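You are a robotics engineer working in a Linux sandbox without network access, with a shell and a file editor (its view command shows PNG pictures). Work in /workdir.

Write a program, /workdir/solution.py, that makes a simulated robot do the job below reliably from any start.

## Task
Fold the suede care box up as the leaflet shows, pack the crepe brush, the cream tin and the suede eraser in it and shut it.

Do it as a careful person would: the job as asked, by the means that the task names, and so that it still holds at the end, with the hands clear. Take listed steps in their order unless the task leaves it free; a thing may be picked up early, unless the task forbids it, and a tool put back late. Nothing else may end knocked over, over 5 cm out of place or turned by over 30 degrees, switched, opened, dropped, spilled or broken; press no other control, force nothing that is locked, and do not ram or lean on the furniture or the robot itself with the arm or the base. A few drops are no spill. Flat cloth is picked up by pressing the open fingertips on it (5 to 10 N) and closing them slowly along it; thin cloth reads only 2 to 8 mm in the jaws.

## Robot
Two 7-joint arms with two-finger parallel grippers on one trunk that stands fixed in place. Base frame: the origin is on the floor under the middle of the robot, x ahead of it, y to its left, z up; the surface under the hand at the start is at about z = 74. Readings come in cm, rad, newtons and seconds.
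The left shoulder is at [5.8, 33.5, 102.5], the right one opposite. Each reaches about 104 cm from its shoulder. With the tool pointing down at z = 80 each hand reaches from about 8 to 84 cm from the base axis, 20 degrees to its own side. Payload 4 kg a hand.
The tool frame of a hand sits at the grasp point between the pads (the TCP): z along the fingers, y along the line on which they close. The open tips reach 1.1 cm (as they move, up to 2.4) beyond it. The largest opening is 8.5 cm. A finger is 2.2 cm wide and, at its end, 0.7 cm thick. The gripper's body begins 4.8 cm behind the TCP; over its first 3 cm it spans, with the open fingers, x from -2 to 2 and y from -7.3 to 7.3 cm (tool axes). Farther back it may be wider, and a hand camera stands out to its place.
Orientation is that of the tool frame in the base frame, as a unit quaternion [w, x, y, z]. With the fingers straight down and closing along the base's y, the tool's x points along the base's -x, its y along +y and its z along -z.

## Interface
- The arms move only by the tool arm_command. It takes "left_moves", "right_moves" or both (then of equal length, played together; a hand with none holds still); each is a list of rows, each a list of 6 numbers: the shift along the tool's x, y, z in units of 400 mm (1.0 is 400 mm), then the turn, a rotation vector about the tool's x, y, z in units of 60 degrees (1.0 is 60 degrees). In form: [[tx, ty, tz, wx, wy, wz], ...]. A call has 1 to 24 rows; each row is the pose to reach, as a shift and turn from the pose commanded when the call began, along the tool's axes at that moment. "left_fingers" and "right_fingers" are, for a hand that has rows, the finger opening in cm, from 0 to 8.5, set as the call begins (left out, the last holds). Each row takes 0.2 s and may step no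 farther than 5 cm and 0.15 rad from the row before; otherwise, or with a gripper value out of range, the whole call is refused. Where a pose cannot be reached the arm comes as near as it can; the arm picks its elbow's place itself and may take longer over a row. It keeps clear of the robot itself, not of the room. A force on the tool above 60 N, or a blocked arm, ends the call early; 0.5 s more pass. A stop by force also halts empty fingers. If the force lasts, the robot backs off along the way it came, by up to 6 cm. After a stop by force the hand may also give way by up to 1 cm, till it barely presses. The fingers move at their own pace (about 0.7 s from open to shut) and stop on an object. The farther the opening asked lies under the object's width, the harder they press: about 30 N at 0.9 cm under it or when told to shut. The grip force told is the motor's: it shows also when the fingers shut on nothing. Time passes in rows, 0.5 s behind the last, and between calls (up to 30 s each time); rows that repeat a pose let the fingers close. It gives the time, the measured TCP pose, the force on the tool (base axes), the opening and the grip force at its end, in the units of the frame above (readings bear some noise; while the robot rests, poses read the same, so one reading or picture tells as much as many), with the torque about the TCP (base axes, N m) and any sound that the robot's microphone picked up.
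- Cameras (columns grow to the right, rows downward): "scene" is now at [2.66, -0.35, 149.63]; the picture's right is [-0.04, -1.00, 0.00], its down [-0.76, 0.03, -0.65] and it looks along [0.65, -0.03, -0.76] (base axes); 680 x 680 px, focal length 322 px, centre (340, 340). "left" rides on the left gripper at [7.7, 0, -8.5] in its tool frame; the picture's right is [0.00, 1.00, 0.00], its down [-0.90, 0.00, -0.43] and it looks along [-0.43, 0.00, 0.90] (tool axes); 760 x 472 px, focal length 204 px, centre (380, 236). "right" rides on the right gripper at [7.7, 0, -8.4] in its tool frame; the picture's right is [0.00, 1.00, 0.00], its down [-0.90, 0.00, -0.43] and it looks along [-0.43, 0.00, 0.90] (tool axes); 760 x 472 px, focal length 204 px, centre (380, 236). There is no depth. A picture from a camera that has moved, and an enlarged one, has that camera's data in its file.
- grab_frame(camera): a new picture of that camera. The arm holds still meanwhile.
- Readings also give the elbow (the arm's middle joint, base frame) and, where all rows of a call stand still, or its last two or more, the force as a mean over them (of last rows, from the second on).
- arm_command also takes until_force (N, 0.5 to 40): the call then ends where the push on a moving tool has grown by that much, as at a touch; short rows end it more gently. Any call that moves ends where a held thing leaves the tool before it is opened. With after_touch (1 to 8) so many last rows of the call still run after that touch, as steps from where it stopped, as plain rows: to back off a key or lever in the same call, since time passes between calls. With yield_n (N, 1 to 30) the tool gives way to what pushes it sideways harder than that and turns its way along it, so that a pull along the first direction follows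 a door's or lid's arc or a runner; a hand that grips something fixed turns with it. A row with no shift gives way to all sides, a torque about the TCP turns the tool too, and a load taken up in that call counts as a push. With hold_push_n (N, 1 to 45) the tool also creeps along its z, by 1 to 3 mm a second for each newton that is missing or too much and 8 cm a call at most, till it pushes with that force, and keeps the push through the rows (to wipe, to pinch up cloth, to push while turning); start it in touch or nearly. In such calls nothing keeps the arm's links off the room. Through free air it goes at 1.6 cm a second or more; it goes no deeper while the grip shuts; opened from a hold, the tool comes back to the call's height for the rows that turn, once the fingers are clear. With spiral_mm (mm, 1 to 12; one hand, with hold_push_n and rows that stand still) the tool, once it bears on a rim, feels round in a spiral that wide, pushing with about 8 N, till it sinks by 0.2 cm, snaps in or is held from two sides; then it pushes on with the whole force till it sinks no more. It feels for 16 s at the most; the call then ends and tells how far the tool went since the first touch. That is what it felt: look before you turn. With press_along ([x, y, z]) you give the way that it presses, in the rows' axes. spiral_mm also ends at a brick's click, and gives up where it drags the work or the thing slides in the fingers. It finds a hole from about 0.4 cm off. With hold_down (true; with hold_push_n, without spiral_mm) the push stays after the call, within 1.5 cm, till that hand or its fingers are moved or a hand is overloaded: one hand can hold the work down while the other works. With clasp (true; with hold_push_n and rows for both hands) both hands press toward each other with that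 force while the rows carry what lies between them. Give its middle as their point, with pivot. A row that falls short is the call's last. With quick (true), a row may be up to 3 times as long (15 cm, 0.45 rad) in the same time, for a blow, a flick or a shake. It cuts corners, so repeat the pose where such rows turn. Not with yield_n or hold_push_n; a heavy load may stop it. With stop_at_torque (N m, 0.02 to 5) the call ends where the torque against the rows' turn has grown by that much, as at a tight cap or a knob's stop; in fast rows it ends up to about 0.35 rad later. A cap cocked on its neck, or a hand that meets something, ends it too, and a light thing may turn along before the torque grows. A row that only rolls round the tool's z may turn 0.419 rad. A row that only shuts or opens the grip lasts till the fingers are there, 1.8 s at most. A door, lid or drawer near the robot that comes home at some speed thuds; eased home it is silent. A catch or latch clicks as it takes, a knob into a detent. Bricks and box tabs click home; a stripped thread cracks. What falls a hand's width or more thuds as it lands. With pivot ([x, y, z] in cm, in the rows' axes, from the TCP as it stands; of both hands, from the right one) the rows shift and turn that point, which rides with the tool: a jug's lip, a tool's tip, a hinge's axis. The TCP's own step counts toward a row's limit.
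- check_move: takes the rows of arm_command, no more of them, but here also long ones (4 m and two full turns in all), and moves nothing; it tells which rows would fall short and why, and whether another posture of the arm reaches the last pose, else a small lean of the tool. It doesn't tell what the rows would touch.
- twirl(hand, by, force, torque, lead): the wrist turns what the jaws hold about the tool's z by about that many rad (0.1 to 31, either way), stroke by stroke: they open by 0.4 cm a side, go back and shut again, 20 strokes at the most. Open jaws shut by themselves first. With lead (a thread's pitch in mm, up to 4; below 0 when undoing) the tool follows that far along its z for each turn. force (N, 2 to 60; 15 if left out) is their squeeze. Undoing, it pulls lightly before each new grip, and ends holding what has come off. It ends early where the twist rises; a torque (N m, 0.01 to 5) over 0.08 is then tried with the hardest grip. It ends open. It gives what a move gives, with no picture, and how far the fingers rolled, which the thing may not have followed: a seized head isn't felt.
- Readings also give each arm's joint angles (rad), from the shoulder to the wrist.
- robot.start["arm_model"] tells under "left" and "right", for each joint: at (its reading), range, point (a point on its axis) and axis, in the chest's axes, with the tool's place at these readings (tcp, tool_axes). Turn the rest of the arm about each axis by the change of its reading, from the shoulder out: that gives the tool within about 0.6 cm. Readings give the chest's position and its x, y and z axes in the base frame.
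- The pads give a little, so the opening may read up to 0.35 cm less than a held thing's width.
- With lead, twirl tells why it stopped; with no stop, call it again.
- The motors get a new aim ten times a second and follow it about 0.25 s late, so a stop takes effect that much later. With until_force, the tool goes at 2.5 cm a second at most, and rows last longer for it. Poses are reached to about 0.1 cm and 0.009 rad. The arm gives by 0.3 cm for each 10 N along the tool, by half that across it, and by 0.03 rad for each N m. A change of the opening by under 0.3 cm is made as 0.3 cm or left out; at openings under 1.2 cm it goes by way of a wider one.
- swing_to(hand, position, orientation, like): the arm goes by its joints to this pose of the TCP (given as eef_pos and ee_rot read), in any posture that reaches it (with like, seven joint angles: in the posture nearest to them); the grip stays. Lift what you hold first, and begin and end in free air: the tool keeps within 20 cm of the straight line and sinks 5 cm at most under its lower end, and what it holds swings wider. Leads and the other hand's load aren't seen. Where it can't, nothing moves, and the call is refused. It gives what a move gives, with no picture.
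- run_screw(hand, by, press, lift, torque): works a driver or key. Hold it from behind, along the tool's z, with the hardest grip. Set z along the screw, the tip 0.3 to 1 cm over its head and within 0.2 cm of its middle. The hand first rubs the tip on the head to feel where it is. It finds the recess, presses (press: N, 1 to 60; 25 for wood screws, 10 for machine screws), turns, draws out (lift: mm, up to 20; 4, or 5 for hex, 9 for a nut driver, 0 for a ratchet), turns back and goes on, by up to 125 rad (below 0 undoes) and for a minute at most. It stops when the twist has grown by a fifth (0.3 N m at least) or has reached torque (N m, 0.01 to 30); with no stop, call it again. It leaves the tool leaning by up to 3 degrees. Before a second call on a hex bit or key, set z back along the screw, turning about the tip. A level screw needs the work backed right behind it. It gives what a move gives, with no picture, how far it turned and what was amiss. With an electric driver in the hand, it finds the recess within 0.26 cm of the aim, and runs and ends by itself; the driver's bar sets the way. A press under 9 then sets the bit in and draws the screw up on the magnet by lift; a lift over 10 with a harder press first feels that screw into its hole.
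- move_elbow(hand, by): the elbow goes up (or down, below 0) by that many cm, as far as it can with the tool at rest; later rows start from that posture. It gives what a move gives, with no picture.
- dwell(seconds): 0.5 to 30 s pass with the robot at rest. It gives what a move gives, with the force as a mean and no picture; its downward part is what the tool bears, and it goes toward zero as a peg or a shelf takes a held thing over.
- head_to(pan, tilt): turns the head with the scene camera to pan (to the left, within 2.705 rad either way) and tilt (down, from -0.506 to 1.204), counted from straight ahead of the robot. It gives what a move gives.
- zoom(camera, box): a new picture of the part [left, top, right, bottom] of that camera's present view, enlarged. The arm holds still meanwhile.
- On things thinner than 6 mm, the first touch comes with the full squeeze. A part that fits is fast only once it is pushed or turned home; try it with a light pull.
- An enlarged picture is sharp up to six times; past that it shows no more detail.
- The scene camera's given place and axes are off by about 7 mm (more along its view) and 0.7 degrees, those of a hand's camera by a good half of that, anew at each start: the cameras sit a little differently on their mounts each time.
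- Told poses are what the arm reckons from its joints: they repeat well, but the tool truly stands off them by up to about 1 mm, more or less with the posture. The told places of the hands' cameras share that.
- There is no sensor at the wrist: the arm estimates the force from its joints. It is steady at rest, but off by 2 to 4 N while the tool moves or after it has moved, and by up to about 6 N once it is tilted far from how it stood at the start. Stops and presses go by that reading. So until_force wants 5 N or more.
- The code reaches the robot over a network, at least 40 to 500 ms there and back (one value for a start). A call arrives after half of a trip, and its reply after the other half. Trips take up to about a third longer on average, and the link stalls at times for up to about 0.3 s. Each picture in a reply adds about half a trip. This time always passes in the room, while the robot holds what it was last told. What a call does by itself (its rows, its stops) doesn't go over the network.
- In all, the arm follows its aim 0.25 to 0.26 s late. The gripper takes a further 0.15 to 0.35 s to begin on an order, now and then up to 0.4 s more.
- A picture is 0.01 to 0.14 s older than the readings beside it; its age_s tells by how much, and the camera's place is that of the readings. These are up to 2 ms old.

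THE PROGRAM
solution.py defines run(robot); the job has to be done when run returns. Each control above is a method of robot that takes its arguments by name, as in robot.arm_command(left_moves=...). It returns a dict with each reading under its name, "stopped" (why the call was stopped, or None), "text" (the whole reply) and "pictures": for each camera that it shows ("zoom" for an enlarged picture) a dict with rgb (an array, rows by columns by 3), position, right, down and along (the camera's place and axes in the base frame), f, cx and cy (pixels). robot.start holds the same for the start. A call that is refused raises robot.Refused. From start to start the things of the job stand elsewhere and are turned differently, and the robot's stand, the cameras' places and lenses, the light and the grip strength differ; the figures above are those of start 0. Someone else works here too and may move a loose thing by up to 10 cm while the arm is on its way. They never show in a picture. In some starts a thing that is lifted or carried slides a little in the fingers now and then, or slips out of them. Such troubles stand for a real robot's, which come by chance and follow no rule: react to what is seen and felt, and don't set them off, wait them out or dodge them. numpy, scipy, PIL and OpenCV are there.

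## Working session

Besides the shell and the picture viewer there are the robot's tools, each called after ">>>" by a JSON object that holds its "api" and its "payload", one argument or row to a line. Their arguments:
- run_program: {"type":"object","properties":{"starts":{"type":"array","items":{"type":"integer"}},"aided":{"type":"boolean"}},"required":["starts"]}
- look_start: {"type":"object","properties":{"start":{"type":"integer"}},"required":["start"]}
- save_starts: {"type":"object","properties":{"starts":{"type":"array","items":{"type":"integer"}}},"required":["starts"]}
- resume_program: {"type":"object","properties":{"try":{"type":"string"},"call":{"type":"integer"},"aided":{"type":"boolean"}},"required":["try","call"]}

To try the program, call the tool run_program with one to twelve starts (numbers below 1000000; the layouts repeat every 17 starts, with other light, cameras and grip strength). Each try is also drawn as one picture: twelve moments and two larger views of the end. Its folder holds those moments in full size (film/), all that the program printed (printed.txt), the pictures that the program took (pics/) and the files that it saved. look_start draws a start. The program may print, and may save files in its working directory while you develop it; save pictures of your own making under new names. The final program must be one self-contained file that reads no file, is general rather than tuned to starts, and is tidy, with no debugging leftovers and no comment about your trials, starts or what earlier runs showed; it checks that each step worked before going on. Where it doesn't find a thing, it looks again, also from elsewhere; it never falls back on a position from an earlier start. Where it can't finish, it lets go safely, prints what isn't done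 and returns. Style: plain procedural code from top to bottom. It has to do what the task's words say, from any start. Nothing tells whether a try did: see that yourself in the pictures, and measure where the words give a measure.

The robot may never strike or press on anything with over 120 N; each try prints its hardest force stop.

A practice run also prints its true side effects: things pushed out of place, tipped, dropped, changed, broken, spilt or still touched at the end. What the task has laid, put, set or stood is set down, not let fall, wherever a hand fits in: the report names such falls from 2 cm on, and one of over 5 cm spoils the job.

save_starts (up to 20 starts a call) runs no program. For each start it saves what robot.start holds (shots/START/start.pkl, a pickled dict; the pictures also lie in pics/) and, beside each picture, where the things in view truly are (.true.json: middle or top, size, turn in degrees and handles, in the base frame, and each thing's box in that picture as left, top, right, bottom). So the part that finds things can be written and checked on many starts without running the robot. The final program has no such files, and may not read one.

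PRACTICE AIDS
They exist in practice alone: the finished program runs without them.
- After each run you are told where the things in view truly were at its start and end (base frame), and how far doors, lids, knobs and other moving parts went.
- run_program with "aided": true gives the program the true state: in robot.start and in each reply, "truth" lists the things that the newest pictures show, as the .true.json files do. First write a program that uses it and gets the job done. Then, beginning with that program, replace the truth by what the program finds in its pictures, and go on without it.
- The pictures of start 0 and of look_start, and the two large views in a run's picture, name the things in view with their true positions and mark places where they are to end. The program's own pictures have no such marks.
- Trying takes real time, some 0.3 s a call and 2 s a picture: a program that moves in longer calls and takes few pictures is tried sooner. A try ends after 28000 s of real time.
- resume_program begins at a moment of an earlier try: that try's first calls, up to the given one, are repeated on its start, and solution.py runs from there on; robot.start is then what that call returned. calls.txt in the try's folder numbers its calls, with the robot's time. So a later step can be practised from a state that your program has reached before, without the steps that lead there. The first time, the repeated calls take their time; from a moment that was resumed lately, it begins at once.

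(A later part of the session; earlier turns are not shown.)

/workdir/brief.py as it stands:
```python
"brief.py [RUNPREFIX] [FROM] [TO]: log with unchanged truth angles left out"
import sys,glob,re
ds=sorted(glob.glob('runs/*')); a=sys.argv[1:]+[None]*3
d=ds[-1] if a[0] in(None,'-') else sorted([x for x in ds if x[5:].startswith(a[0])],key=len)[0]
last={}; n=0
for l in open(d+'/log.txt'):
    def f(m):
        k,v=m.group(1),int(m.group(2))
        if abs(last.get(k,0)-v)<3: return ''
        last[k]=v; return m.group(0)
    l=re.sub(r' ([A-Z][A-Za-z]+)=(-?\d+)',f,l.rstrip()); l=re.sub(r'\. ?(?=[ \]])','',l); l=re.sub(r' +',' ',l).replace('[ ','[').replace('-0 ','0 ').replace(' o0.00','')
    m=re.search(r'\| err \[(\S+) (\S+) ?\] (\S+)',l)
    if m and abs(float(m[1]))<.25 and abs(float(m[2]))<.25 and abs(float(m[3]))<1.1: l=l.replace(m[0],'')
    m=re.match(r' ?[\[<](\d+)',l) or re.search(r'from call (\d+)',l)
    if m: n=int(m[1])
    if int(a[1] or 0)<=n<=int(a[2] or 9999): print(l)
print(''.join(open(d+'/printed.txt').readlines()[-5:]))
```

>>> {"api": "run_program", "payload": {
  "starts": [2047,2081,2082,2009,2015,2097,2078,2079,2045,2021,65,67],
  "aided": true
}}

```text
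start 2047: the program ran to its end; ended at 976 s after 405 calls; force stops 0; side effects: none; picture: runs/073_start2047/film.png
truly, at the start (base frame, cm): suede care box middle [64.2, -6.2, 74.1], turned 165.0 degrees; crepe brush middle [90.8, 24.3, 75.3], turned 52.0 degrees; suede care box inside top [64.1, -6.4, 74.3], turned 165.0 degrees; cream tin middle [77.8, 16.7, 75.1], turned 68.0 degrees; suede eraser middle [67.9, 20.6, 74.9], turned 151.0 degrees; suede care box right back ear middle [50.7, -13.1, 74.1], turned to 0.0 degrees (shut 90.0, open 0.0); suede care box right lid wing middle [49.0, -23.1, 74.1], turned to 0.0 degrees (shut 90.0, open 0.0); suede care box right side middle [53.3, -3.3, 74.1], turned to -0.0 degrees (shut 90.0, open 0.0); suede care box right front ear middle [56.0, 6.6, 74.1], turned to -0.0 degrees (shut 90.0, open 0.0); suede care box back wall middle [61.5, -16.1, 74.1], turned to -0.0 degrees (shut 90.0, open 0.0); suede care box lid middle [58.9, -25.5, 74.1], turned to -0.0 degrees (shut 90.0, open 0.0); suede care box inner wall middle [68.4, 9.2, 74.1], turned to -0.0 degrees (shut 90.0, open 0.0); suede care box lid flap middle [56.5, -34.4, 74.1], turned to 0.0 degrees (shut 90.0, open 0.0); suede care box wall top middle [67.6, 6.4, 74.1], turned to -0.0 degrees (shut 90.0, open 0.0); suede care box front wall middle [66.8, 3.6, 74.1], turned to -0.0 degrees (shut 90.0, open 0.0); suede care box left lid wing middle [68.6, -28.4, 74.1], turned to 0.0 degrees (shut 90.0, open 0.0)
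truly, at the end (base frame, cm): suede care box middle [56.5, -13.5, 74.1], turned -149.0 degrees; crepe brush middle [90.8, 24.3, 75.3], turned 52.0 degrees; suede care box inside top [56.6, -13.6, 74.3], turned -149.0 degrees; cream tin middle [77.8, 16.7, 75.1], turned 68.0 degrees; suede eraser middle [67.9, 20.6, 74.9], turned 151.0 degrees; suede care box right lid wing middle [58.1, -36.0, 74.2], turned to 0.2 degrees (shut 90.0, open 0.0); suede care box wall top middle [51.0, -4.2, 78.5], turned to 38.0 degrees (shut 90.0, open 0.0); suede care box inner wall middle [52.2, -6.2, 79.8], turned to 67.0 degrees (shut 90.0, open 0.0); suede care box right back ear middle [55.4, -23.3, 76.8], turned to 78.0 degrees (shut 90.0, open 0.0); suede care box left front ear middle [57.7, -4.0, 76.8], turned to 85.8 degrees (shut 90.0, open 0.0); suede care box front wall middle [51.8, -5.5, 76.2], turned to 52.2 degrees (shut 90.0, open 0.0); suede care box lid middle [66.7, -30.6, 74.2], turned to -0.1 degrees (shut 90.0, open 0.0); suede care box back wall middle [61.7, -22.3, 74.2], turned to 0.1 degrees (shut 90.0, open 0.0); suede care box right side middle [49.0, -17.9, 76.7], turned to 88.2 degrees (shut 90.0, open 0.0); suede care box right front ear middle [47.7, -9.9, 76.8], turned to 86.0 degrees (shut 90.0, open 0.0); suede care box left side middle [64.0, -9.0, 76.7], turned to 87.9 degrees (shut 90.0, open 0.0)
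truly, parts that move: suede care box right back ear turns from 90 (shut) to 0 (open) degrees: 0 at the start, -27.9 to 133.6 on the way, 78 at the end; suede care box right lid wing turns from 90 (shut) to 0 (open) degrees: 0 at the start, 0 to 0.2 on the way, 0.2 at the end; suede care box right side turns from 90 (shut) to 0 (open) degrees: -0 at the start, -0 to 146.8 on the way, 88.2 at the end; suede care box right front ear turns from 90 (shut) to 0 (open) degrees: -0 at the start, -28 to 145.4 on the way, 86 at the end; suede care box back wall turns from 90 (shut) to 0 (open) degrees: -0 at the start, -1.3 to 0.4 on the way, 0.1 at the end; suede care box lid turns from 90 (shut) to 0 (open) degrees: -0 at the start, -1.2 to 0.1 on the way, -0.1 at the end; suede care box inner wall turns from 90 (shut) to 0 (open) degrees: -0 at the start, -0 to 114.3 on the way, 67 at the end; suede care box lid flap turns from 90 (shut) to 0 (open) degrees: 0 at the start, 0 to 0 on the way, 0 at the end

start 2081: the program ran to its end; ended at 1266 s after 482 calls; force stops 0; side effects: none; picture: runs/073_start2081/film.png
truly, at the start (base frame, cm): suede care box middle [64.2, -6.2, 74.1], turned 165.0 degrees; crepe brush middle [90.8, 24.3, 75.3], turned 52.0 degrees; suede care box inside top [64.1, -6.4, 74.3], turned 165.0 degrees; cream tin middle [77.8, 16.7, 75.1], turned 68.0 degrees; suede eraser middle [67.9, 20.6, 74.9], turned 151.0 degrees; suede care box right back ear middle [50.7, -13.1, 74.1], turned to 0.0 degrees (shut 90.0, open 0.0); suede care box right lid wing middle [49.1, -23.1, 74.1], turned to 0.0 degrees (shut 90.0, open 0.0); suede care box right side middle [53.3, -3.3, 74.1], turned to -0.0 degrees (shut 90.0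, open 0.0); suede care box back wall middle [61.5, -16.1, 74.1], turned to -0.0 degrees (shut 90.0, open 0.0); suede care box lid middle [58.9, -25.4, 74.1], turned to -0.0 degrees (shut 90.0, open 0.0); suede care box right front ear middle [56.0, 6.6, 74.1], turned to -0.0 degrees (shut 90.0, open 0.0); suede care box lid flap middle [56.5, -34.3, 74.1], turned to 0.0 degrees (shut 90.0, open 0.0); suede care box front wall middle [66.8, 3.7, 74.1], turned to -0.0 degrees (shut 90.0, open 0.0); suede care box inner wall middle [68.4, 9.2, 74.1], turned to -0.0 degrees (shut 90.0, open 0.0); suede care box left back ear middle [72.3, -19.0, 74.1], turned to 0.0 degrees (shut 90.0, open 0.0); suede care box left lid wing middle [68.6, -28.4, 74.1], turned to 0.0 degrees (shut 90.0, open 0.0)
truly, at the end (base frame, cm): suede care box middle [61.3, -11.0, 74.1], turned 155.0 degrees; suede eraser middle [58.7, -8.7, 75.2], turned 154.0 degrees; pincushion middle [64.0, -71.0, 75.5], turned -90.0 degrees
truly, parts that move: suede care box right back ear turns from 90 (shut) to 0 (open) degrees: 0 at the start, -27.4 to 154.3 on the way, 90.1 at the end; suede care box right lid wing turns from 90 (shut) to 0 (open) degrees: 0 at the start, 0 to 156.7 on the way, 93.9 at the end; suede care box right side turns from 90 (shut) to 0 (open) degrees: -0 at the start, -0 to 146 on the way, 90.9 at the end; suede care box back wall turns from 90 (shut) to 0 (open) degrees: -0 at the start, -1.5 to 90.5 on the way, 87.7 at the end; suede care box lid turns from 90 (shut) to 0 (open) degrees: -0 at the start, -1.3 to 94.4 on the way, 94.4 at the end; suede care box right front ear turns from 90 (shut) to 0 (open) degrees: -0 at the start, -27.4 to 143.5 on the way, 89.6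 at the end; suede care box lid flap turns from 90 (shut) to 0 (open) degrees: 0 at the start, 0 to 116 on the way, 85.3 at the end; suede care box front wall turns from 90 (shut) to 0 (open) degrees: -0 at the start, -0 to 90.8 on the way, 89.5 at the end

start 2082: the program ran to its end; ended at 1325 s after 483 calls; force stops 0; side effects: none; picture: runs/073_start2082/film.png
truly, at the start (base frame, cm): suede care box middle [66.2, -25.7, 74.1], turned 166.0 degrees; crepe brush middle [65.3, 2.9, 75.3], turned 103.0 degrees; suede care box inside top [66.2, -25.9, 74.3], turned 166.0 degrees; cream tin middle [51.8, 3.8, 75.1], turned -150.0 degrees; suede eraser middle [56.9, 15.4, 74.9], turned -91.0 degrees; suede care box right back ear middle [52.9, -32.8, 74.1], turned to 0.0 degrees (shut 90.0, open 0.0); suede care box right side middle [55.4, -23.0, 74.1], turned to -0.0 degrees (shut 90.0, open 0.0); suede care box right lid wing middle [51.4, -42.9, 74.1], turned to 0.0 degrees (shut 90.0, open 0.0); suede care box back wall middle [63.7, -35.6, 74.1], turned to -0.0 degrees (shut 90.0, open 0.0); suede care box right front ear middle [57.9, -13.0, 74.1], turned to -0.0 degrees (shut 90.0, open 0.0); suede care box lid middle [61.4, -45.0, 74.1], turned to 0.0 degrees (shut 90.0, open 0.0); suede care box front wall middle [68.7, -15.8, 74.1], turned to -0.0 degrees (shut 90.0, open 0.0); suede care box lid flap middle [59.1, -54.0, 74.1], turned to 0.0 degrees (shut 90.0, open 0.0); suede care box wall top middle [69.4, -13.0, 74.1], turned to -0.0 degrees (shut 90.0, open 0.0); suede care box inner wall middle [70.1, -10.2, 74.1], turned to -0.0 degrees (shut 90.0, open 0.0); suede care box left back ear middle [74.6, -38.3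, 74.1], turned to 0.0 degrees (shut 90.0, open 0.0)
truly, at the end (base frame, cm): suede care box middle [56.3, -18.1, 74.1], turned 156.0 degrees; suede eraser middle [53.0, -15.3, 75.2], turned -25.0 degrees; suede care box right back ear middle [48.0, -22.4, 76.7], turned to 90.1 degrees (shut 90.0, open 0.0); suede care box back wall middle [53.1, -25.1, 76.7], turned to 87.8 degrees (shut 90.0, open 0.0)
truly, parts that move: suede care box right back ear turns from 90 (shut) to 0 (open) degrees: 0 at the start, -25.7 to 152.2 on the way, 90.1 at the end; suede care box right side turns from 90 (shut) to 0 (open) degrees: -0 at the start, -0 to 145.4 on the way, 90.6 at the end; suede care box right lid wing turns from 90 (shut) to 0 (open) degrees: 0 at the start, 0 to 158.7 on the way, 95.1 at the end; suede care box back wall turns from 90 (shut) to 0 (open) degrees: -0 at the start, -1 to 90.5 on the way, 87.8 at the end; suede care box right front ear turns from 90 (shut) to 0 (open) degrees: -0 at the start, -25.7 to 142.1 on the way, 89.6 at the end; suede care box lid turns from 90 (shut) to 0 (open) degrees: 0 at the start, -0.9 to 94.5 on the way, 94.5 at the end; suede care box front wall turns from 90 (shut) to 0 (open) degrees: -0 at the start, -0 to 90.9 on the way, 89.5 at the end; suede care box lid flap turns from 90 (shut) to 0 (open) degrees: 0 at the start, 0 to 115 on the way, 85.2 at the end

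start 2009: the program ran to its end; ended at 1299 s after 475 calls; force stops 0; side effects: none; picture: runs/073_start2009/film.png
truly, at the start (base frame, cm): suede care box middle [63.2, -21.4, 74.1], turned 168.0 degrees; crepe brush middle [49.4, 13.2, 75.3], turned -159.0 degrees; suede care box inside top [63.2, -21.5, 74.3], turned 168.0 degrees; cream tin middle [62.3, 4.0, 75.1], turned 90.0 degrees; suede eraser middle [51.6, 1.5, 74.9], turned -59.0 degrees; suede care box right back ear middle [50.2, -29.0, 74.1], turned to 0.0 degrees (shut 90.0, open 0.0); suede care box right lid wing middle [49.1, -39.0, 74.1], turned to 0.0 degrees (shut 90.0, open 0.0); suede care box right side middle [52.3, -19.0, 74.1], turned to -0.0 degrees (shut 90.0, open 0.0); suede care box back wall middle [61.1, -31.4, 74.1], turned to -0.0 degrees (shut 90.0, open 0.0); suede care box lid middle [59.1, -40.8, 74.1], turned to 0.0 degrees (shut 90.0, open 0.0); suede care box right front ear middle [54.4, -9.0, 74.1], turned to -0.0 degrees (shut 90.0, open 0.0); suede care box inner wall middle [66.6, -5.8, 74.1], turned to -0.0 degrees (shut 90.0, open 0.0); suede care box lid flap middle [57.1, -49.9, 74.1], turned to 0.0 degrees (shut 90.0, open 0.0); suede care box wall top middle [66.0, -8.5, 74.1], turned to -0.0 degrees (shut 90.0, open 0.0); suede care box front wall middle [65.4, -11.4, 74.1], turned to -0.0 degrees (shut 90.0, open 0.0); suede care box left lid wing middle [68.9, -43.3, 74.1], turned to 0.0 degrees (shut 90.0, open 0.0)
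truly, at the end (base frame, cm): suede care box middle [51.3, -21.1, 74.1], turned 155.0 degrees; crepe brush middle [49.5, -24.9, 75.6], turned 154.0 degrees; suede care box inside top [51.2, -21.3, 74.3], turned 155.0 degrees; suede eraser middle [48.4, -18.5, 75.2], turned -25.0 degrees; suede care box back wall middle [48.1, -28.2, 76.7], turned to 87.9 degrees (shut 90.0, open 0.0); suede care box right back ear middle [43.0, -25.4, 76.7], turned to 90.1 degrees (shut 90.0, open 0.0); suede care box lid middle [51.0, -21.7, 78.9], turned to 94.8 degrees (shut 90.0, open 0.0); suede care box right lid wing middle [43.8, -18.2, 77.0], turned to 95.2 degrees (shut 90.0, open 0.0); suede care box right side middle [43.5, -17.5, 76.7], turned to 90.6 degrees (shut 90.0, open 0.0); suede care box left lid wing middle [58.5, -24.9, 77.0], turned to 92.6 degrees (shut 90.0, open 0.0); suede care box left side middle [59.2, -24.7, 76.7], turned to 90.0 degrees (shut 90.0, open 0.0)
truly, parts that move: suede care box right back ear turns from 90 (shut) to 0 (open) degrees: 0 at the start, -35 to 155.3 on the way, 90.1 at the end; suede care box right lid wing turns from 90 (shut) to 0 (open) degrees: 0 at the start, 0 to 158.9 on the way, 95.2 at the end; suede care box right side turns from 90 (shut) to 0 (open) degrees: -0 at the start, -0 to 148.3 on the way, 90.6 at the end; suede care box back wall turns from 90 (shut) to 0 (open) degrees: -0 at the start, -0.1 to 90.5 on the way, 87.9 at the end; suede care box lid turns from 90 (shut) to 0 (open) degrees: 0 at the start, -0.6 to 94.8 on the way, 94.8 at the end; suede care box right front ear turns from 90 (shut) to 0 (open) degrees: -0 at the start, -35 to 142.6 on the way, 89.6 at the end; suede care box inner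 wall turns from 90 (shut) to 0 (open) degrees: -0 at the start, -0 to 109.9 on the way, 88.3 at the end; suede care box lid flap turns from 90 (shut) to 0 (open) degrees: 0 at the start, 0 to 117.3 on the way, 85 at the end

start 2015: the program ran to its end; ended at 1371 s after 500 calls; force stops 0; side effects: none; picture: runs/073_start2015/film.png
truly, at the start (base frame, cm): suede care box middle [61.3, -15.5, 74.1], turned -178.0 degrees; crepe brush middle [83.7, 2.4, 75.3], turned 105.0 degrees; suede care box inside top [61.3, -15.6, 74.3], turned -178.0 degrees; cream tin middle [69.4, 25.9, 75.1], turned 131.0 degrees; suede eraser middle [53.1, 18.9, 74.9], turned -159.0 degrees; suede care box right side middle [50.1, -15.8, 74.1], turned to -0.0 degrees (shut 90.0, open 0.0); suede care box right back ear middle [50.5, -26.0, 74.1], turned to 0.0 degrees (shut 90.0, open 0.0); suede care box back wall middle [61.7, -25.7, 74.1], turned to -0.0 degrees (shut 90.0, open 0.0); suede care box right front ear middle [49.8, -5.6, 74.1], turned to -0.0 degrees (shut 90.0, open 0.0); suede care box right lid wing middle [51.8, -36.0, 74.1], turned to 0.0 degrees (shut 90.0, open 0.0); suede care box front wall middle [61.0, -5.3, 74.1], turned to -0.0 degrees (shut 90.0, open 0.0); suede care box lid middle [62.0, -35.4, 74.1], turned to 0.0 degrees (shut 90.0, open 0.0); suede care box wall top middle [60.9, -2.4, 74.1], turned to -0.0 degrees (shut 90.0, open 0.0); suede care box left side middle [72.5, -15.1, 74.1], turned to -0.0 degrees (shut 90.0, open 0.0); suede care box left back ear middle [72.8, -25.3, 74.1], turned to 0.0 degrees (shut 90.0, open 0.0); suede care box inner wall middle [60.8, 0.5, 74.1], turned to -0.0 degrees (shut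 90.0, open 0.0)
truly, at the end (base frame, cm): suede care box middle [56.9, -13.8, 74.1], turned 155.0 degrees; suede eraser middle [54.8, -11.5, 75.2], turned 157.0 degrees; suede care box back wall middle [53.7, -20.8, 76.7], turned to 87.9 degrees (shut 90.0, open 0.0); suede care box right back ear middle [48.6, -18.0, 76.7], turned to 90.1 degrees (shut 90.0, open 0.0)
truly, parts that move: suede care box right side turns from 90 (shut) to 0 (open) degrees: -0 at the start, -0 to 146.5 on the way, 90.5 at the end; suede care box right back ear turns from 90 (shut) to 0 (open) degrees: 0 at the start, -27.9 to 154.9 on the way, 90.1 at the end; suede care box back wall turns from 90 (shut) to 0 (open) degrees: -0 at the start, -1 to 90.5 on the way, 87.9 at the end; suede care box right front ear turns from 90 (shut) to 0 (open) degrees: -0 at the start, -27.9 to 143.3 on the way, 89.6 at the end; suede care box right lid wing turns from 90 (shut) to 0 (open) degrees: 0 at the start, 0 to 161.8 on the way, 97 at the end; suede care box front wall turns from 90 (shut) to 0 (open) degrees: -0 at the start, -0 to 90.8 on the way, 89.5 at the end; suede care box lid turns from 90 (shut) to 0 (open) degrees: 0 at the start, -0.7 to 94.1 on the way, 94.1 at the end; suede care box wall top turns from 90 (shut) to 0 (open) degrees: -0 at the start, -0 to 98.3 on the way, 92 at the end

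start 2097: the program ran to its end; ended at 1370 s after 498 calls; force stops 0; side effects: none; picture: runs/073_start2097/film.png
truly, at the start (base frame, cm): suede care box middle [57.7, -1.5, 74.1], turned 167.0 degrees; crepe brush middle [74.8, 19.2, 75.3], turned -165.0 degrees; suede care box inside top [57.7, -1.6, 74.3], turned 167.0 degrees; cream tin middle [67.6, 29.5, 75.1], turned 36.0 degrees; suede eraser middle [82.0, -2.2, 74.9], turned 172.0 degrees; suede care box right back ear middle [44.5, -8.9, 74.1], turned to 0.0 degrees (shut 90.0, open 0.0); suede care box right lid wing middle [43.4, -19.0, 74.1], turned to 0.0 degrees (shut 90.0, open 0.0); suede care box back wall middle [55.5, -11.5, 74.1], turned to -0.0 degrees (shut 90.0, open 0.0); suede care box right side middle [46.8, 1.0, 74.1], turned to -0.0 degrees (shut 90.0, open 0.0); suede care box lid middle [53.3, -20.9, 74.1], turned to -0.0 degrees (shut 90.0, open 0.0); suede care box right front ear middle [49.0, 11.0, 74.1], turned to -0.0 degrees (shut 90.0, open 0.0); suede care box lid flap middle [51.3, -29.9, 74.1], turned to 0.0 degrees (shut 90.0, open 0.0); suede care box inner wall middle [61.2, 14.1, 74.1], turned to -0.0 degrees (shut 90.0, open 0.0); suede care box left back ear middle [66.4, -13.9, 74.1], turned to 0.0 degrees (shut 90.0, open 0.0); suede care box left lid wing middle [63.2, -23.5, 74.1], turned to 0.0 degrees (shut 90.0, open 0.0); suede care box wall top middle [60.6, 11.3, 74.1], turned to -0.0 degrees (shut 90.0, open 0.0)
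truly, at the end (base frame, cm): suede care box middle [56.7, -17.0, 74.1], turned 155.0 degrees; suede eraser middle [54.0, -14.3, 75.2], turned 155.0 degrees; suede care box right back ear middle [48.4, -21.1, 76.7], turned to 90.1 degrees (shut 90.0, open 0.0); suede care box back wall middle [53.4, -24.0, 76.7], turned to 87.7 degrees (shut 90.0, open 0.0); pincushion middle [59.0, -76.0, 75.5], turned -90.0 degrees
truly, parts that move: suede care box right back ear turns from 90 (shut) to 0 (open) degrees: 0 at the start, -27.9 to 154.3 on the way, 90.1 at the end; suede care box right lid wing turns from 90 (shut) to 0 (open) degrees: 0 at the start, 0 to 156 on the way, 93.4 at the end; suede care box back wall turns from 90 (shut) to 0 (open) degrees: -0 at the start, -0.3 to 90.5 on the way, 87.7 at the end; suede care box right side turns from 90 (shut) to 0 (open) degrees: -0 at the start, -0 to 146.7 on the way, 90.2 at the end; suede care box lid turns from 90 (shut) to 0 (open) degrees: -0 at the start, -0.8 to 93.7 on the way, 93.7 at the end; suede care box right front ear turns from 90 (shut) to 0 (open) degrees: -0 at the start, -27.9 to 141.4 on the way, 89.6 at the end; suede care box lid flap turns from 90 (shut) to 0 (open) degrees: 0 at the start, 0 to 119.7 on the way, 86 at the end; suede care box inner wall turns from 90 (shut) to 0 (open) degrees: -0 at the start, -0 to 109.1 on the way, 88.5 at the end

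start 2078: the program ran to its end; ended at 1508 s after 527 calls; force stops 0; side effects: none; picture: runs/073_start2078/film.png
truly, at the start (base frame, cm): suede care box middle [62.0, -8.6, 74.1], turned 157.0 degrees; crepe brush middle [89.0, 11.2, 75.3], turned 163.0 degrees; suede care box inside top [62.0, -8.8, 74.3], turned 157.0 degrees; cream tin middle [68.3, 25.2, 75.1], turned 178.0 degrees; suede eraser middle [54.0, 20.5, 74.9], turned 46.0 degrees; suede care box right back ear middle [47.7, -13.6, 74.1], turned to 0.0 degrees (shut 90.0, open 0.0); suede care box right side middle [51.7, -4.2, 74.1], turned to -0.0 degrees (shut 90.0, open 0.0); suede care box right lid wing middle [44.7, -23.2, 74.1], turned to 0.0 degrees (shut 90.0, open 0.0); suede care box back wall middle [58.0, -18.0, 74.1], turned to -0.0 degrees (shut 90.0, open 0.0); suede care box lid middle [54.2, -26.9, 74.1], turned to -0.0 degrees (shut 90.0, open 0.0); suede care box right front ear middle [55.8, 5.2, 74.1], turned to -0.0 degrees (shut 90.0, open 0.0); suede care box front wall middle [66.1, 0.8, 74.1], turned to -0.0 degrees (shut 90.0, open 0.0); suede care box lid flap middle [50.5, -35.4, 74.1], turned to 0.0 degrees (shut 90.0, open 0.0); suede care box wall top middle [67.2, 3.4, 74.1], turned to -0.0 degrees (shut 90.0, open 0.0); suede care box left back ear middle [68.3, -22.4, 74.1], turned to 0.0 degrees (shut 90.0, open 0.0); suede care box left side middle [72.3, -13.0, 74.1], turned to -0.0 degrees (shut 90.0, open 0.0)
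truly, at the end (base frame, cm): suede care box middle [61.1, -11.0, 74.1], turned 155.0 degrees; suede eraser middle [58.2, -8.3, 75.2], turned -25.0 degrees
truly, parts that move: suede care box right back ear turns from 90 (shut) to 0 (open) degrees: 0 at the start, -58.3 to 157.5 on the way, 90 at the end; suede care box right side turns from 90 (shut) to 0 (open) degrees: -0 at the start, -0 to 154.6 on the way, 91.1 at the end; suede care box right lid wing turns from 90 (shut) to 0 (open) degrees: 0 at the start, 0 to 158.3 on the way, 94.9 at the end; suede care box back wall turns from 90 (shut) to 0 (open) degrees: -0 at the start, -1.4 to 90.5 on the way, 87.7 at the end; suede care box lid turns from 90 (shut) to 0 (open) degrees: -0 at the start, -1.4 to 94.2 on the way, 94.2 at the end; suede care box right front ear turns from 90 (shut) to 0 (open) degrees: -0 at the start, -58.4 to 143.5 on the way, 89.6 at the end; suede care box front wall turns from 90 (shut) to 0 (open) degrees: -0 at the start, -0 to 90.5 on the way, 89.4 at the end; suede care box lid flap turns from 90 (shut) to 0 (open) degrees: 0 at the start, 0 to 115.8 on the way, 85.5 at the end

start 2079: the program ran to its end; ended at 1354 s after 480 calls; force stops 0; side effects: none; picture: runs/073_start2079/film.png
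truly, at the start (base frame, cm): suede care box middle [69.9, -14.6, 74.1], turned 148.0 degrees; crepe brush middle [70.3, 25.2, 75.3], turned -11.0 degrees; suede care box inside top [69.8, -14.7, 74.3], turned 148.0 degrees; cream tin middle [54.0, 21.1, 75.1], turned -64.0 degrees; suede eraser middle [58.0, 2.9, 74.9], turned 80.0 degrees; suede care box right back ear middle [55.0, -17.3, 74.1], turned to 0.0 degrees (shut 90.0, open 0.0); suede care box right side middle [60.3, -8.7, 74.1], turned to -0.0 degrees (shut 90.0, open 0.0); suede care box right lid wing middle [50.6, -26.4, 74.1], turned to 0.0 degrees (shut 90.0, open 0.0); suede care box back wall middle [64.5, -23.3, 74.1], turned to -0.0 degrees (shut 90.0, open 0.0); suede care box lid middle [59.4, -31.5, 74.1], turned to 0.0 degrees (shut 90.0, open 0.0); suede care box right front ear middle [65.7, 0.1, 74.1], turned to -0.0 degrees (shut 90.0, open 0.0); suede care box lid flap middle [54.6, -39.4, 74.1], turned to 0.0 degrees (shut 90.0, open 0.0); suede care box front wall middle [75.3, -5.8, 74.1], turned to -0.0 degrees (shut 90.0, open 0.0); suede care box left back ear middle [74.1, -29.1, 74.1], turned to 0.0 degrees (shut 90.0, open 0.0); suede care box left lid wing middle [67.9, -37.1, 74.1], turned to 0.0 degrees (shut 90.0, open 0.0); suede care box wall top middle [76.8, -3.4, 74.1], turned to -0.0 degrees (shut 90.0, open 0.0)
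truly, at the end (base frame, cm): suede care box middle [56.5, -18.3, 74.1], turned 155.0 degrees; suede eraser middle [53.5, -15.6, 75.2], turned 155.0 degrees; suede care box right back ear middle [48.2, -22.5, 76.7], turned to 90.3 degrees (shut 90.0, open 0.0); suede care box back wall middle [53.3, -25.4, 76.7], turned to 87.7 degrees (shut 90.0, open 0.0)
truly, parts that move: suede care box right back ear turns from 90 (shut) to 0 (open) degrees: 0 at the start, -27.9 to 152.7 on the way, 90.3 at the end; suede care box right side turns from 90 (shut) to 0 (open) degrees: -0 at the start, -0 to 146.6 on the way, 89.9 at the end; suede care box right lid wing turns from 90 (shut) to 0 (open) degrees: 0 at the start, 0 to 158.6 on the way, 95 at the end; suede care box back wall turns from 90 (shut) to 0 (open) degrees: -0 at the start, -0.4 to 90.5 on the way, 87.7 at the end; suede care box lid turns from 90 (shut) to 0 (open) degrees: 0 at the start, -0.9 to 94.1 on the way, 94.1 at the end; suede care box right front ear turns from 90 (shut) to 0 (open) degrees: -0 at the start, -27.9 to 142.7 on the way, 89.6 at the end; suede care box lid flap turns from 90 (shut) to 0 (open) degrees: 0 at the start, 0 to 115.7 on the way, 85.7 at the end; suede care box front wall turns from 90 (shut) to 0 (open) degrees: -0 at the start, -0 to 91 on the way, 89.4 at the end

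start 2045: the program ran to its end; ended at 1349 s after 494 calls; force stops 0; side effects: none; picture: runs/073_start2045/film.png
truly, at the start (base frame, cm): suede care box middle [69.9, -14.6, 74.1], turned 148.0 degrees; crepe brush middle [70.3, 25.2, 75.3], turned -11.0 degrees; suede care box inside top [69.8, -14.7, 74.3], turned 148.0 degrees; cream tin middle [54.0, 21.1, 75.1], turned -64.0 degrees; suede eraser middle [58.0, 2.9, 74.9], turned 80.0 degrees; suede care box right back ear middle [55.0, -17.3, 74.1], turned to 0.0 degrees (shut 90.0, open 0.0); suede care box right side middle [60.3, -8.7, 74.1], turned to -0.0 degrees (shut 90.0, open 0.0); suede care box right lid wing middle [50.6, -26.4, 74.1], turned to 0.0 degrees (shut 90.0, open 0.0); suede care box back wall middle [64.5, -23.3, 74.1], turned to -0.0 degrees (shut 90.0, open 0.0); suede care box lid middle [59.4, -31.5, 74.1], turned to 0.0 degrees (shut 90.0, open 0.0); suede care box right front ear middle [65.7, 0.1, 74.1], turned to -0.0 degrees (shut 90.0, open 0.0); suede care box front wall middle [75.3, -5.8, 74.1], turned to -0.0 degrees (shut 90.0, open 0.0); suede care box lid flap middle [54.6, -39.4, 74.1], turned to 0.0 degrees (shut 90.0, open 0.0); suede care box left back ear middle [74.1, -29.1, 74.1], turned to 0.0 degrees (shut 90.0, open 0.0); suede care box wall top middle [76.8, -3.4, 74.1], turned to -0.0 degrees (shut 90.0, open 0.0); suede care box left lid wing middle [67.9, -37.1, 74.1], turned to 0.0 degrees (shut 90.0, open 0.0)
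truly, at the end (base frame, cm): suede care box middle [56.1, -19.0, 74.1], turned 155.0 degrees; suede eraser middle [52.8, -16.4, 75.2], turned 155.0 degrees; suede care box right back ear middle [47.8, -23.2, 76.7], turned to 89.5 degrees (shut 90.0, open 0.0); suede care box back wall middle [52.8, -26.0, 76.7], turned to 88.0 degrees (shut 90.0, open 0.0); suede care box lid middle [55.8, -19.6, 79.0], turned to 94.1 degrees (shut 90.0, open 0.0)
truly, parts that move: suede care box right back ear turns from 90 (shut) to 0 (open) degrees: 0 at the start, -36.1 to 150.1 on the way, 89.5 at the end; suede care box right side turns from 90 (shut) to 0 (open) degrees: -0 at the start, -0 to 148.6 on the way, 90.4 at the end; suede care box right lid wing turns from 90 (shut) to 0 (open) degrees: 0 at the start, 0 to 161.3 on the way, 96.7 at the end; suede care box back wall turns from 90 (shut) to 0 (open) degrees: -0 at the start, -0.5 to 90.5 on the way, 88 at the end; suede care box lid turns from 90 (shut) to 0 (open) degrees: 0 at the start, -1 to 94.1 on the way, 94.1 at the end; suede care box right front ear turns from 90 (shut) to 0 (open) degrees: -0 at the start, -36.1 to 141.9 on the way, 89.6 at the end; suede care box front wall turns from 90 (shut) to 0 (open) degrees: -0 at the start, -0 to 90.8 on the way, 89.5 at the end; suede care box lid flap turns from 90 (shut) to 0 (open) degrees: 0 at the start, 0 to 116.8 on the way, 85.7 at the end

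start 2021: the program ran to its end; ended at 1323 s after 492 calls; force stops 0; side effects: none; picture: runs/073_start2021/film.png
truly, at the start (base frame, cm): suede care box middle [64.7, -24.3, 74.1], turned 175.0 degrees; crepe brush middle [89.2, 15.3, 75.3], turned -110.0 degrees; suede care box inside top [64.7, -24.5, 74.3], turned 175.0 degrees; cream tin middle [65.9, -0.6, 75.1], turned 88.0 degrees; suede eraser middle [60.2, 8.5, 74.9], turned -31.0 degrees; suede care box right side middle [53.5, -23.3, 74.1], turned to -0.0 degrees (shut 90.0, open 0.0); suede care box right back ear middle [52.6, -33.5, 74.1], turned to 0.0 degrees (shut 90.0, open 0.0); suede care box right front ear middle [54.4, -13.1, 74.1], turned to -0.0 degrees (shut 90.0, open 0.0); suede care box back wall middle [63.8, -34.5, 74.1], turned to -0.0 degrees (shut 90.0, open 0.0); suede care box right lid wing middle [52.8, -43.6, 74.1], turned to 0.0 degrees (shut 90.0, open 0.0); suede care box inner wall middle [66.1, -8.4, 74.1], turned to -0.0 degrees (shut 90.0, open 0.0); suede care box front wall middle [65.6, -14.2, 74.1], turned to -0.0 degrees (shut 90.0, open 0.0); suede care box wall top middle [65.9, -11.3, 74.1], turned to -0.0 degrees (shut 90.0, open 0.0); suede care box lid middle [62.9, -44.2, 74.1], turned to 0.0 degrees (shut 90.0, open 0.0); suede care box left side middle [75.9, -25.3, 74.1], turned to -0.0 degrees (shut 90.0, open 0.0); suede care box left back ear middle [74.9, -35.5, 74.1], turned to 0.0 degrees (shut 90.0, open 0.0)
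truly, at the end (base frame, cm): suede care box middle [56.5, -18.3, 74.1], turned 156.0 degrees; suede care box inside top [56.4, -18.4, 74.3], turned 156.0 degrees; suede eraser middle [53.8, -15.9, 75.2], turned -24.0 degrees; suede care box right back ear middle [48.2, -22.5, 76.7], turned to 90.1 degrees (shut 90.0, open 0.0); suede care box back wall middle [53.3, -25.3, 76.7], turned to 88.0 degrees (shut 90.0, open 0.0)
truly, parts that move: suede care box right side turns from 90 (shut) to 0 (open) degrees: -0 at the start, -0 to 145.1 on the way, 90.2 at the end; suede care box right back ear turns from 90 (shut) to 0 (open) degrees: 0 at the start, -25 to 153.8 on the way, 90.1 at the end; suede care box right front ear turns from 90 (shut) to 0 (open) degrees: -0 at the start, -25.1 to 142 on the way, 89.6 at the end; suede care box back wall turns from 90 (shut) to 0 (open) degrees: -0 at the start, -0.3 to 90.5 on the way, 88 at the end; suede care box right lid wing turns from 90 (shut) to 0 (open) degrees: 0 at the start, 0 to 158.5 on the way, 95 at the end; suede care box inner wall turns from 90 (shut) to 0 (open) degrees: -0 at the start, -0 to 102.9 on the way, 89.5 at the end; suede care box front wall turns from 90 (shut) to 0 (open) degrees: -0 at the start, -0 to 90.8 on the way, 89.4 at the end; suede care box wall top turns from 90 (shut) to 0 (open) degrees: -0 at the start, -0 to 98.3 on the way, 89.7 at the end

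start 65: the program ran to its end; ended at 1266 s after 480 calls; force stops 0; side effects: none; picture: runs/073_start65/film.png
truly, at the start (base frame, cm): suede care box middle [65.0, -18.1, 74.1], turned 148.0 degrees; crepe brush middle [71.6, 14.4, 75.3], turned -38.0 degrees; suede care box inside top [64.9, -18.3, 74.3], turned 148.0 degrees; cream tin middle [81.4, 21.9, 75.1], turned 7.0 degrees; suede eraser middle [53.3, 25.4, 74.9], turned 104.0 degrees; suede care box right back ear middle [50.1, -20.9, 74.1], turned to 0.0 degrees (shut 90.0, open 0.0); suede care box right lid wing middle [45.7, -30.0, 74.1], turned to 0.0 degrees (shut 90.0, open 0.0); suede care box right side middle [55.4, -12.2, 74.1], turned to -0.0 degrees (shut 90.0, open 0.0); suede care box back wall middle [59.6, -26.8, 74.1], turned to -0.0 degrees (shut 90.0, open 0.0); suede care box lid middle [54.5, -35.1, 74.1], turned to 0.0 degrees (shut 90.0, open 0.0); suede care box right front ear middle [60.9, -3.5, 74.1], turned to -0.0 degrees (shut 90.0, open 0.0); suede care box lid flap middle [49.6, -42.9, 74.1], turned to 0.0 degrees (shut 90.0, open 0.0)
truly, at the end (base frame, cm): suede care box middle [56.0, -11.4, 74.1], turned 155.0 degrees; suede eraser middle [53.0, -8.9, 75.2], turned 154.0 degrees; suede care box back wall middle [52.7, -18.4, 76.7], turned to 87.8 degrees (shut 90.0, open 0.0)
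truly, parts that move: suede care box right back ear turns from 90 (shut) to 0 (open) degrees: 0 at the start, -27.9 to 150.8 on the way, 89.6 at the end; suede care box right lid wing turns from 90 (shut) to 0 (open) degrees: 0 at the start, 0 to 160.2 on the way, 96 at the end; suede care box right side turns from 90 (shut) to 0 (open) degrees: -0 at the start, -0 to 146.1 on the way, 90.6 at the end; suede care box back wall turns from 90 (shut) to 0 (open) degrees: -0 at the start, -0.4 to 90.5 on the way, 87.8 at the end; suede care box lid turns from 90 (shut) to 0 (open) degrees: 0 at the start, -0.8 to 94 on the way, 94 at the end; suede care box right front ear turns from 90 (shut) to 0 (open) degrees: -0 at the start, -27.9 to 144.3 on the way, 89.6 at the end; suede care box lid flap turns from 90 (shut) to 0 (open) degrees: 0 at the start, 0 to 115.5 on the way, 85.7 at the end; suede care box left lid wing turns from 90 (shut) to 0 (open) degrees: 0 at the start, 0 to 157.3 on the way, 94.2 at the end

start 67: the program ran to its end; ended at 1406 s after 488 calls; force stops 0; side effects: none; picture: runs/073_start67/film.png
truly, at the start (base frame, cm): suede care box middle [65.9, -22.9, 74.1], turned -159.0 degrees; crepe brush middle [72.9, 4.4, 75.3], turned 167.0 degrees; suede care box inside top [65.9, -23.0, 74.3], turned -159.0 degrees; cream tin middle [66.6, 17.1, 75.1], turned 52.0 degrees; suede eraser middle [57.5, 9.9, 74.9], turned 78.0 degrees; suede care box right front ear middle [51.7, -17.4, 74.1], turned to -0.0 degrees (shut 90.0, open 0.0); suede care box right side middle [55.4, -26.9, 74.1], turned to -0.0 degrees (shut 90.0, open 0.0); suede care box front wall middle [62.2, -13.3, 74.1], turned to -0.0 degrees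 (shut 90.0, open 0.0); suede care box wall top middle [61.1, -10.6, 74.1], turned to -0.0 degrees (shut 90.0, open 0.0); suede care box inner wall middle [60.1, -8.0, 74.1], turned to -0.0 degrees (shut 90.0, open 0.0); suede care box right back ear middle [59.1, -36.4, 74.1], turned to 0.0 degrees (shut 90.0, open 0.0); suede care box back wall middle [69.6, -32.4, 74.1], turned to -0.0 degrees (shut 90.0, open 0.0); suede care box left front ear middle [72.6, -9.2, 74.1], turned to -0.0 degrees (shut 90.0, open 0.0); suede care box left side middle [76.3, -18.8, 74.1], turned to -0.0 degrees (shut 90.0, open 0.0); suede care box right lid wing middle [63.7, -45.4, 74.1], turned to 0.0 degrees (shut 90.0, open 0.0); suede care box left back ear middle [80.0, -28.3, 74.1], turned to 0.0 degrees (shut 90.0, open 0.0)
truly, at the end (base frame, cm): suede care box middle [60.9, -13.4, 74.1], turned 155.0 degrees; suede eraser middle [57.7, -10.7, 75.2], turned 155.0 degrees
truly, parts that move: suede care box right front ear turns from 90 (shut) to 0 (open) degrees: -0 at the start, -27.9 to 143.3 on the way, 89.6 at the end; suede care box right side turns from 90 (shut) to 0 (open) degrees: -0 at the start, -0 to 146.6 on the way, 91 at the end; suede care box front wall turns from 90 (shut) to 0 (open) degrees: -0 at the start, -0 to 90.8 on the way, 89.5 at the end; suede care box wall top turns from 90 (shut) to 0 (open) degrees: -0 at the start, -0 to 98.2 on the way, 92.7 at the end; suede care box inner wall turns from 90 (shut) to 0 (open) degrees: -0 at the start, -0 to 109 on the way, 86.5 at the end; suede care box right back ear turns from 90 (shut) to 0 (open) degrees: 0 at the start, -27.9 to 152.1 on the way, 90.1 at the end; suede care box back wall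 turns from 90 (shut) to 0 (open) degrees: -0 at the start, -1.5 to 90.5 on the way, 87.9 at the end; suede care box left front ear turns from 90 (shut) to 0 (open) degrees: -0 at the start, -26.2 to 143.7 on the way, 89.6 at the end
```

```bash
cd /workdir; python3 odd.py 073_start2047 | head -80; grep -h survey runs/073*/log.txt | cut -c1-170; for d in runs/073*; do echo $d $(tail -1 $d/log.txt) $(grep -c RETRY $d/log.txt); done
```

```text
===== runs/073_start2047
## 0 find the box (from call 0)
[16] crepe brush 1.71 [89.3 24.9 48] rel[17.5 36.2] err [-1.5 0.6] -4 z75.3 tilt0
[16] cream tin 1.77 [76.7 17 153] rel[7 25.5] err [-1.1 0.3] 85 z75.1 tilt0
[16] suede eraser 1.48 [66.7 20.6 153] rel[-3.5 26.7] err [-1.2 -0] 2 z74.9 tilt0
## 4 turn the right front ear in (from call 91)
[96] look 0.77 d[0 0 -0.3] : | err [-0.1 -0] -1.2
## 7 fold the front wall up (from call 145)
[180] look 0.87 d[-0.4 -0.4 1.4] front=50 top=4 inner=1: FEL=86 FER=86 FW=52 WT=55 IW=2 | err [0.6 0.2] -3.2
## 8 roll the inner wall over and seat its tabs (from call 180)
[185] look 0.83 d[0 0.1 0] : | err [0.6 0.2] -3.2
[203] roll: WT=84 IW=37 | err [0.5 0] -2.2 | l [-1 5.7 1.1] F[0 -6 4] o5.36
[204] roll: FW=82 WT=53 IW=77 | err [0.5 0.4] -2.2 | l [-1 6.4 1] F[1 -7 0] o4.92
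[205] roll: WT=40 IW=91 | err [0.4 0.7] -2.2 | l [-1 6.8 1] F[1 -12 -2] o4.71
[206] roll: WT=31 IW=100 | err [0.5 1] -2.2 | l [-0.9 7.2 1.1] F[2 -13 -6] o4.55
[207] pinched: | err [0.5 1] -2.2 | l [-0.9 7.2 1.1] F[2 -13 -6] o4.55
[209] pinched: FW=78 WT=18 IW=82 | err [0.5 0.8] -2.2 | l [-1 7.3 1] F[0 3 1] o5.13
[211] pinched: WT=8 IW=78 | err [0.5 0.8] -2.2 | l [-0.9 7.5 1.2] F[0 3 3] o5.29
[213] pinched: WT=11 IW=63 | err [0.4 0.7] -2.2 | l [-0.9 7.6 1.8] F[0 4 7] o5.08
[215] pinched: WT=14 IW=60 | err [0.4 0.7] -2.2 | l [-0.9 7.8 2.3] F[0 5 8] o4.76
[217] pinched: | err [0.5 0.7] -2.2 | l [-0.8 7.9 2.8] F[0 3 6] o4.53
[218] open: FW=64 WT=27 IW=56 | err [0.5 0.7] -2.2
## 8 roll the inner wall over and seat its tabs (from call 224) RETRY
[268] seat: FEL=94 FER=94 IW=80 | err [0.1 0.2] -1.1 | l [-0.1 6.8 5.4] F[2 0 28]
[275] seat: FEL=103 FER=103 FW=56 WT=38 IW=84 | err [0.1 0.2] -1.1 | l [-0.1 6.7 5.4] F[1 2 42]
## 8 roll the inner wall over and seat its tabs (from call 281) RETRY RETRY
[309] roll: | err [0.1 0.6] -1.8 | l [-0.9 7.6 1.4] F[4 0 -2] o1.47
[310] pinched: WT=67 IW=113 | err [0.1 0.5] -0.8 | l [-1 7.8 1.5] F[3 3 0] o0.97
[312] pinched: | err [0.1 0.5] -0.8 | l [-1.1 7.8 1.4] F[0 1 -1] o0.92
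[313] open: IW=101 | err [0.1 0.5] -0.8
[318] seat: FW=53 WT=44 IW=78 | err [0.1 0.5] -0.8 | l [-0.1 7 5.4] F[1 1 18]
[324] seat: FEL=95 FER=95 WT=40 IW=81 | err [0.1 0.5] -0.8 | l [-0.1 6.9 5.4] F[1 0 28]
[331] seat: FEL=108 FER=107 FW=57 WT=36 IW=85 | err [0.1 0.6] -0.8 | l [-0.1 6.8 5.3] F[1 1 42]
## 8 roll the inner wall over and seat its tabs (from call 337) RETRY RETRY RETRY
[393] seat: FEL=94 FER=94 | err [0.2 0.3] -1.0 | l [-0.1 6.8 5.4] F[2 -1 29]
[399] seat: FEL=103 FER=103 FW=55 WT=37 IW=85  | l [0 6.7 5.3] F[0 1 41]
GAVE UP
[13] survey 1.81 1.73 0.97 1.00 E37.9 [ 63.2  -21.42 -11.49] [ 0.18  0.67 -0.3  -0.3  -0.13 -0.29]:  | err [-0.  0.] -0.5
[13] survey 1.76 1.79 0.92 0.99 E43.1 [ 61.21 -15.47   3.07] [ 1.2   0.91  1.12  1.65 -1.29 -0.45]:  | err [ 0.1 -0. ] -1.1
[13] survey 1.78 1.71 0.98 1.00 E42.9 [ 64.61 -24.44  -4.5 ] [ 0.43  0.96  0.71 -0.46 -0.43 -0.66]:  | err [0.1 0.1] -0.5
[13] survey 1.72 1.66 0.92 1.00 E42.9 [ 69.77 -14.6  -30.7 ] [-0.02  0.4   0.6   0.16 -1.19 -0.69]:  | err [0.1 0.1] -1.3
[13] survey 1.68 1.56 0.84 0.98 E47.7 [ 63.91  -6.2  -13.45] [ 1.64  0.84  0.53  0.42 -0.62 -0.97]:  | err [0.3 0.1] -1.5
[13] survey 1.49 0.29 0.00 0.45 E25.2 [ 29. -13. 153.] [  1.01   0.41   3.88 -17.44   7.38   0.74]:  | err [-27.4 -18.9] -176.0
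[24] survey 1.49 0.29 0.00 0.39 E27.8 [ 27. -13. 150.] [  1.53   1.01   3.33 -18.6    4.31   5.8 ]:  | err [-28.1 -21.3] -173.0
[35] survey 1.49 1.42 0.88 0.99 E47.9 [ 62.02  -8.59 -23.7 ] [-0.33  0.1   1.37  0.91  1.01 -0.53]:  | err [-0. -0.] 0.7
[13] survey 1.72 1.63 0.93 1.00 E42.9 [ 69.83 -14.58 -31.07] [ 0.12  0.58  1.31  0.72  0.04 -0.47]:  | err [0.1 0. ] -0.9
[13] survey 1.73 1.59 0.85 0.99 E47.9 [ 64.07  -6.23 -14.6 ] [ 0.17  1.01  1.21  0.45 -0.29 -0.96]:  | err [0.1 0.1] -0.4
[13] survey 1.78 1.75 0.98 1.00 E42.7 [ 66.06 -25.71 -13.49] [-0.1   0.9  -0.04  0.51 -0.32 -0.44]:  | err [0.1 0. ] -0.5
[13] survey 1.69 1.48 0.83 0.93 E43.2 [ 57.77  -1.6  -12.71] [-0.75  1.03  0.26 -0.39 -0.23  0.49]:  | err [-0.1  0.1] -0.3
[13] survey 1.74 1.62 0.93 1.00 E42.9 [ 64.93 -18.23 -31.18] [ 0.69  0.23  0.61  0.23 -0.26 -0.5 ]:  | err [-0.   0.1] -0.8
[13] survey 1.75 1.76 0.90 0.97 E47.7 [ 65.81 -22.84  22.18] [ 0.58 -0.12  0.93  1.07 -0.46 -0.6 ]:  | err [ 0.1 -0.1] -1.2
runs/073_start2009 ALL DONE 0
runs/073_start2015 ALL DONE 0
runs/073_start2021 ALL DONE 0
runs/073_start2045 ALL DONE 0
runs/073_start2047 GAVE UP 3
runs/073_start2078 ALL DONE 0
runs/073_start2079 ALL DONE 0
runs/073_start2081 ALL DONE 0
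runs/073_start2082 ALL DONE 0
runs/073_start2097 ALL DONE 0
runs/073_start65 ALL DONE 0
runs/073_start67 ALL DONE 0
```

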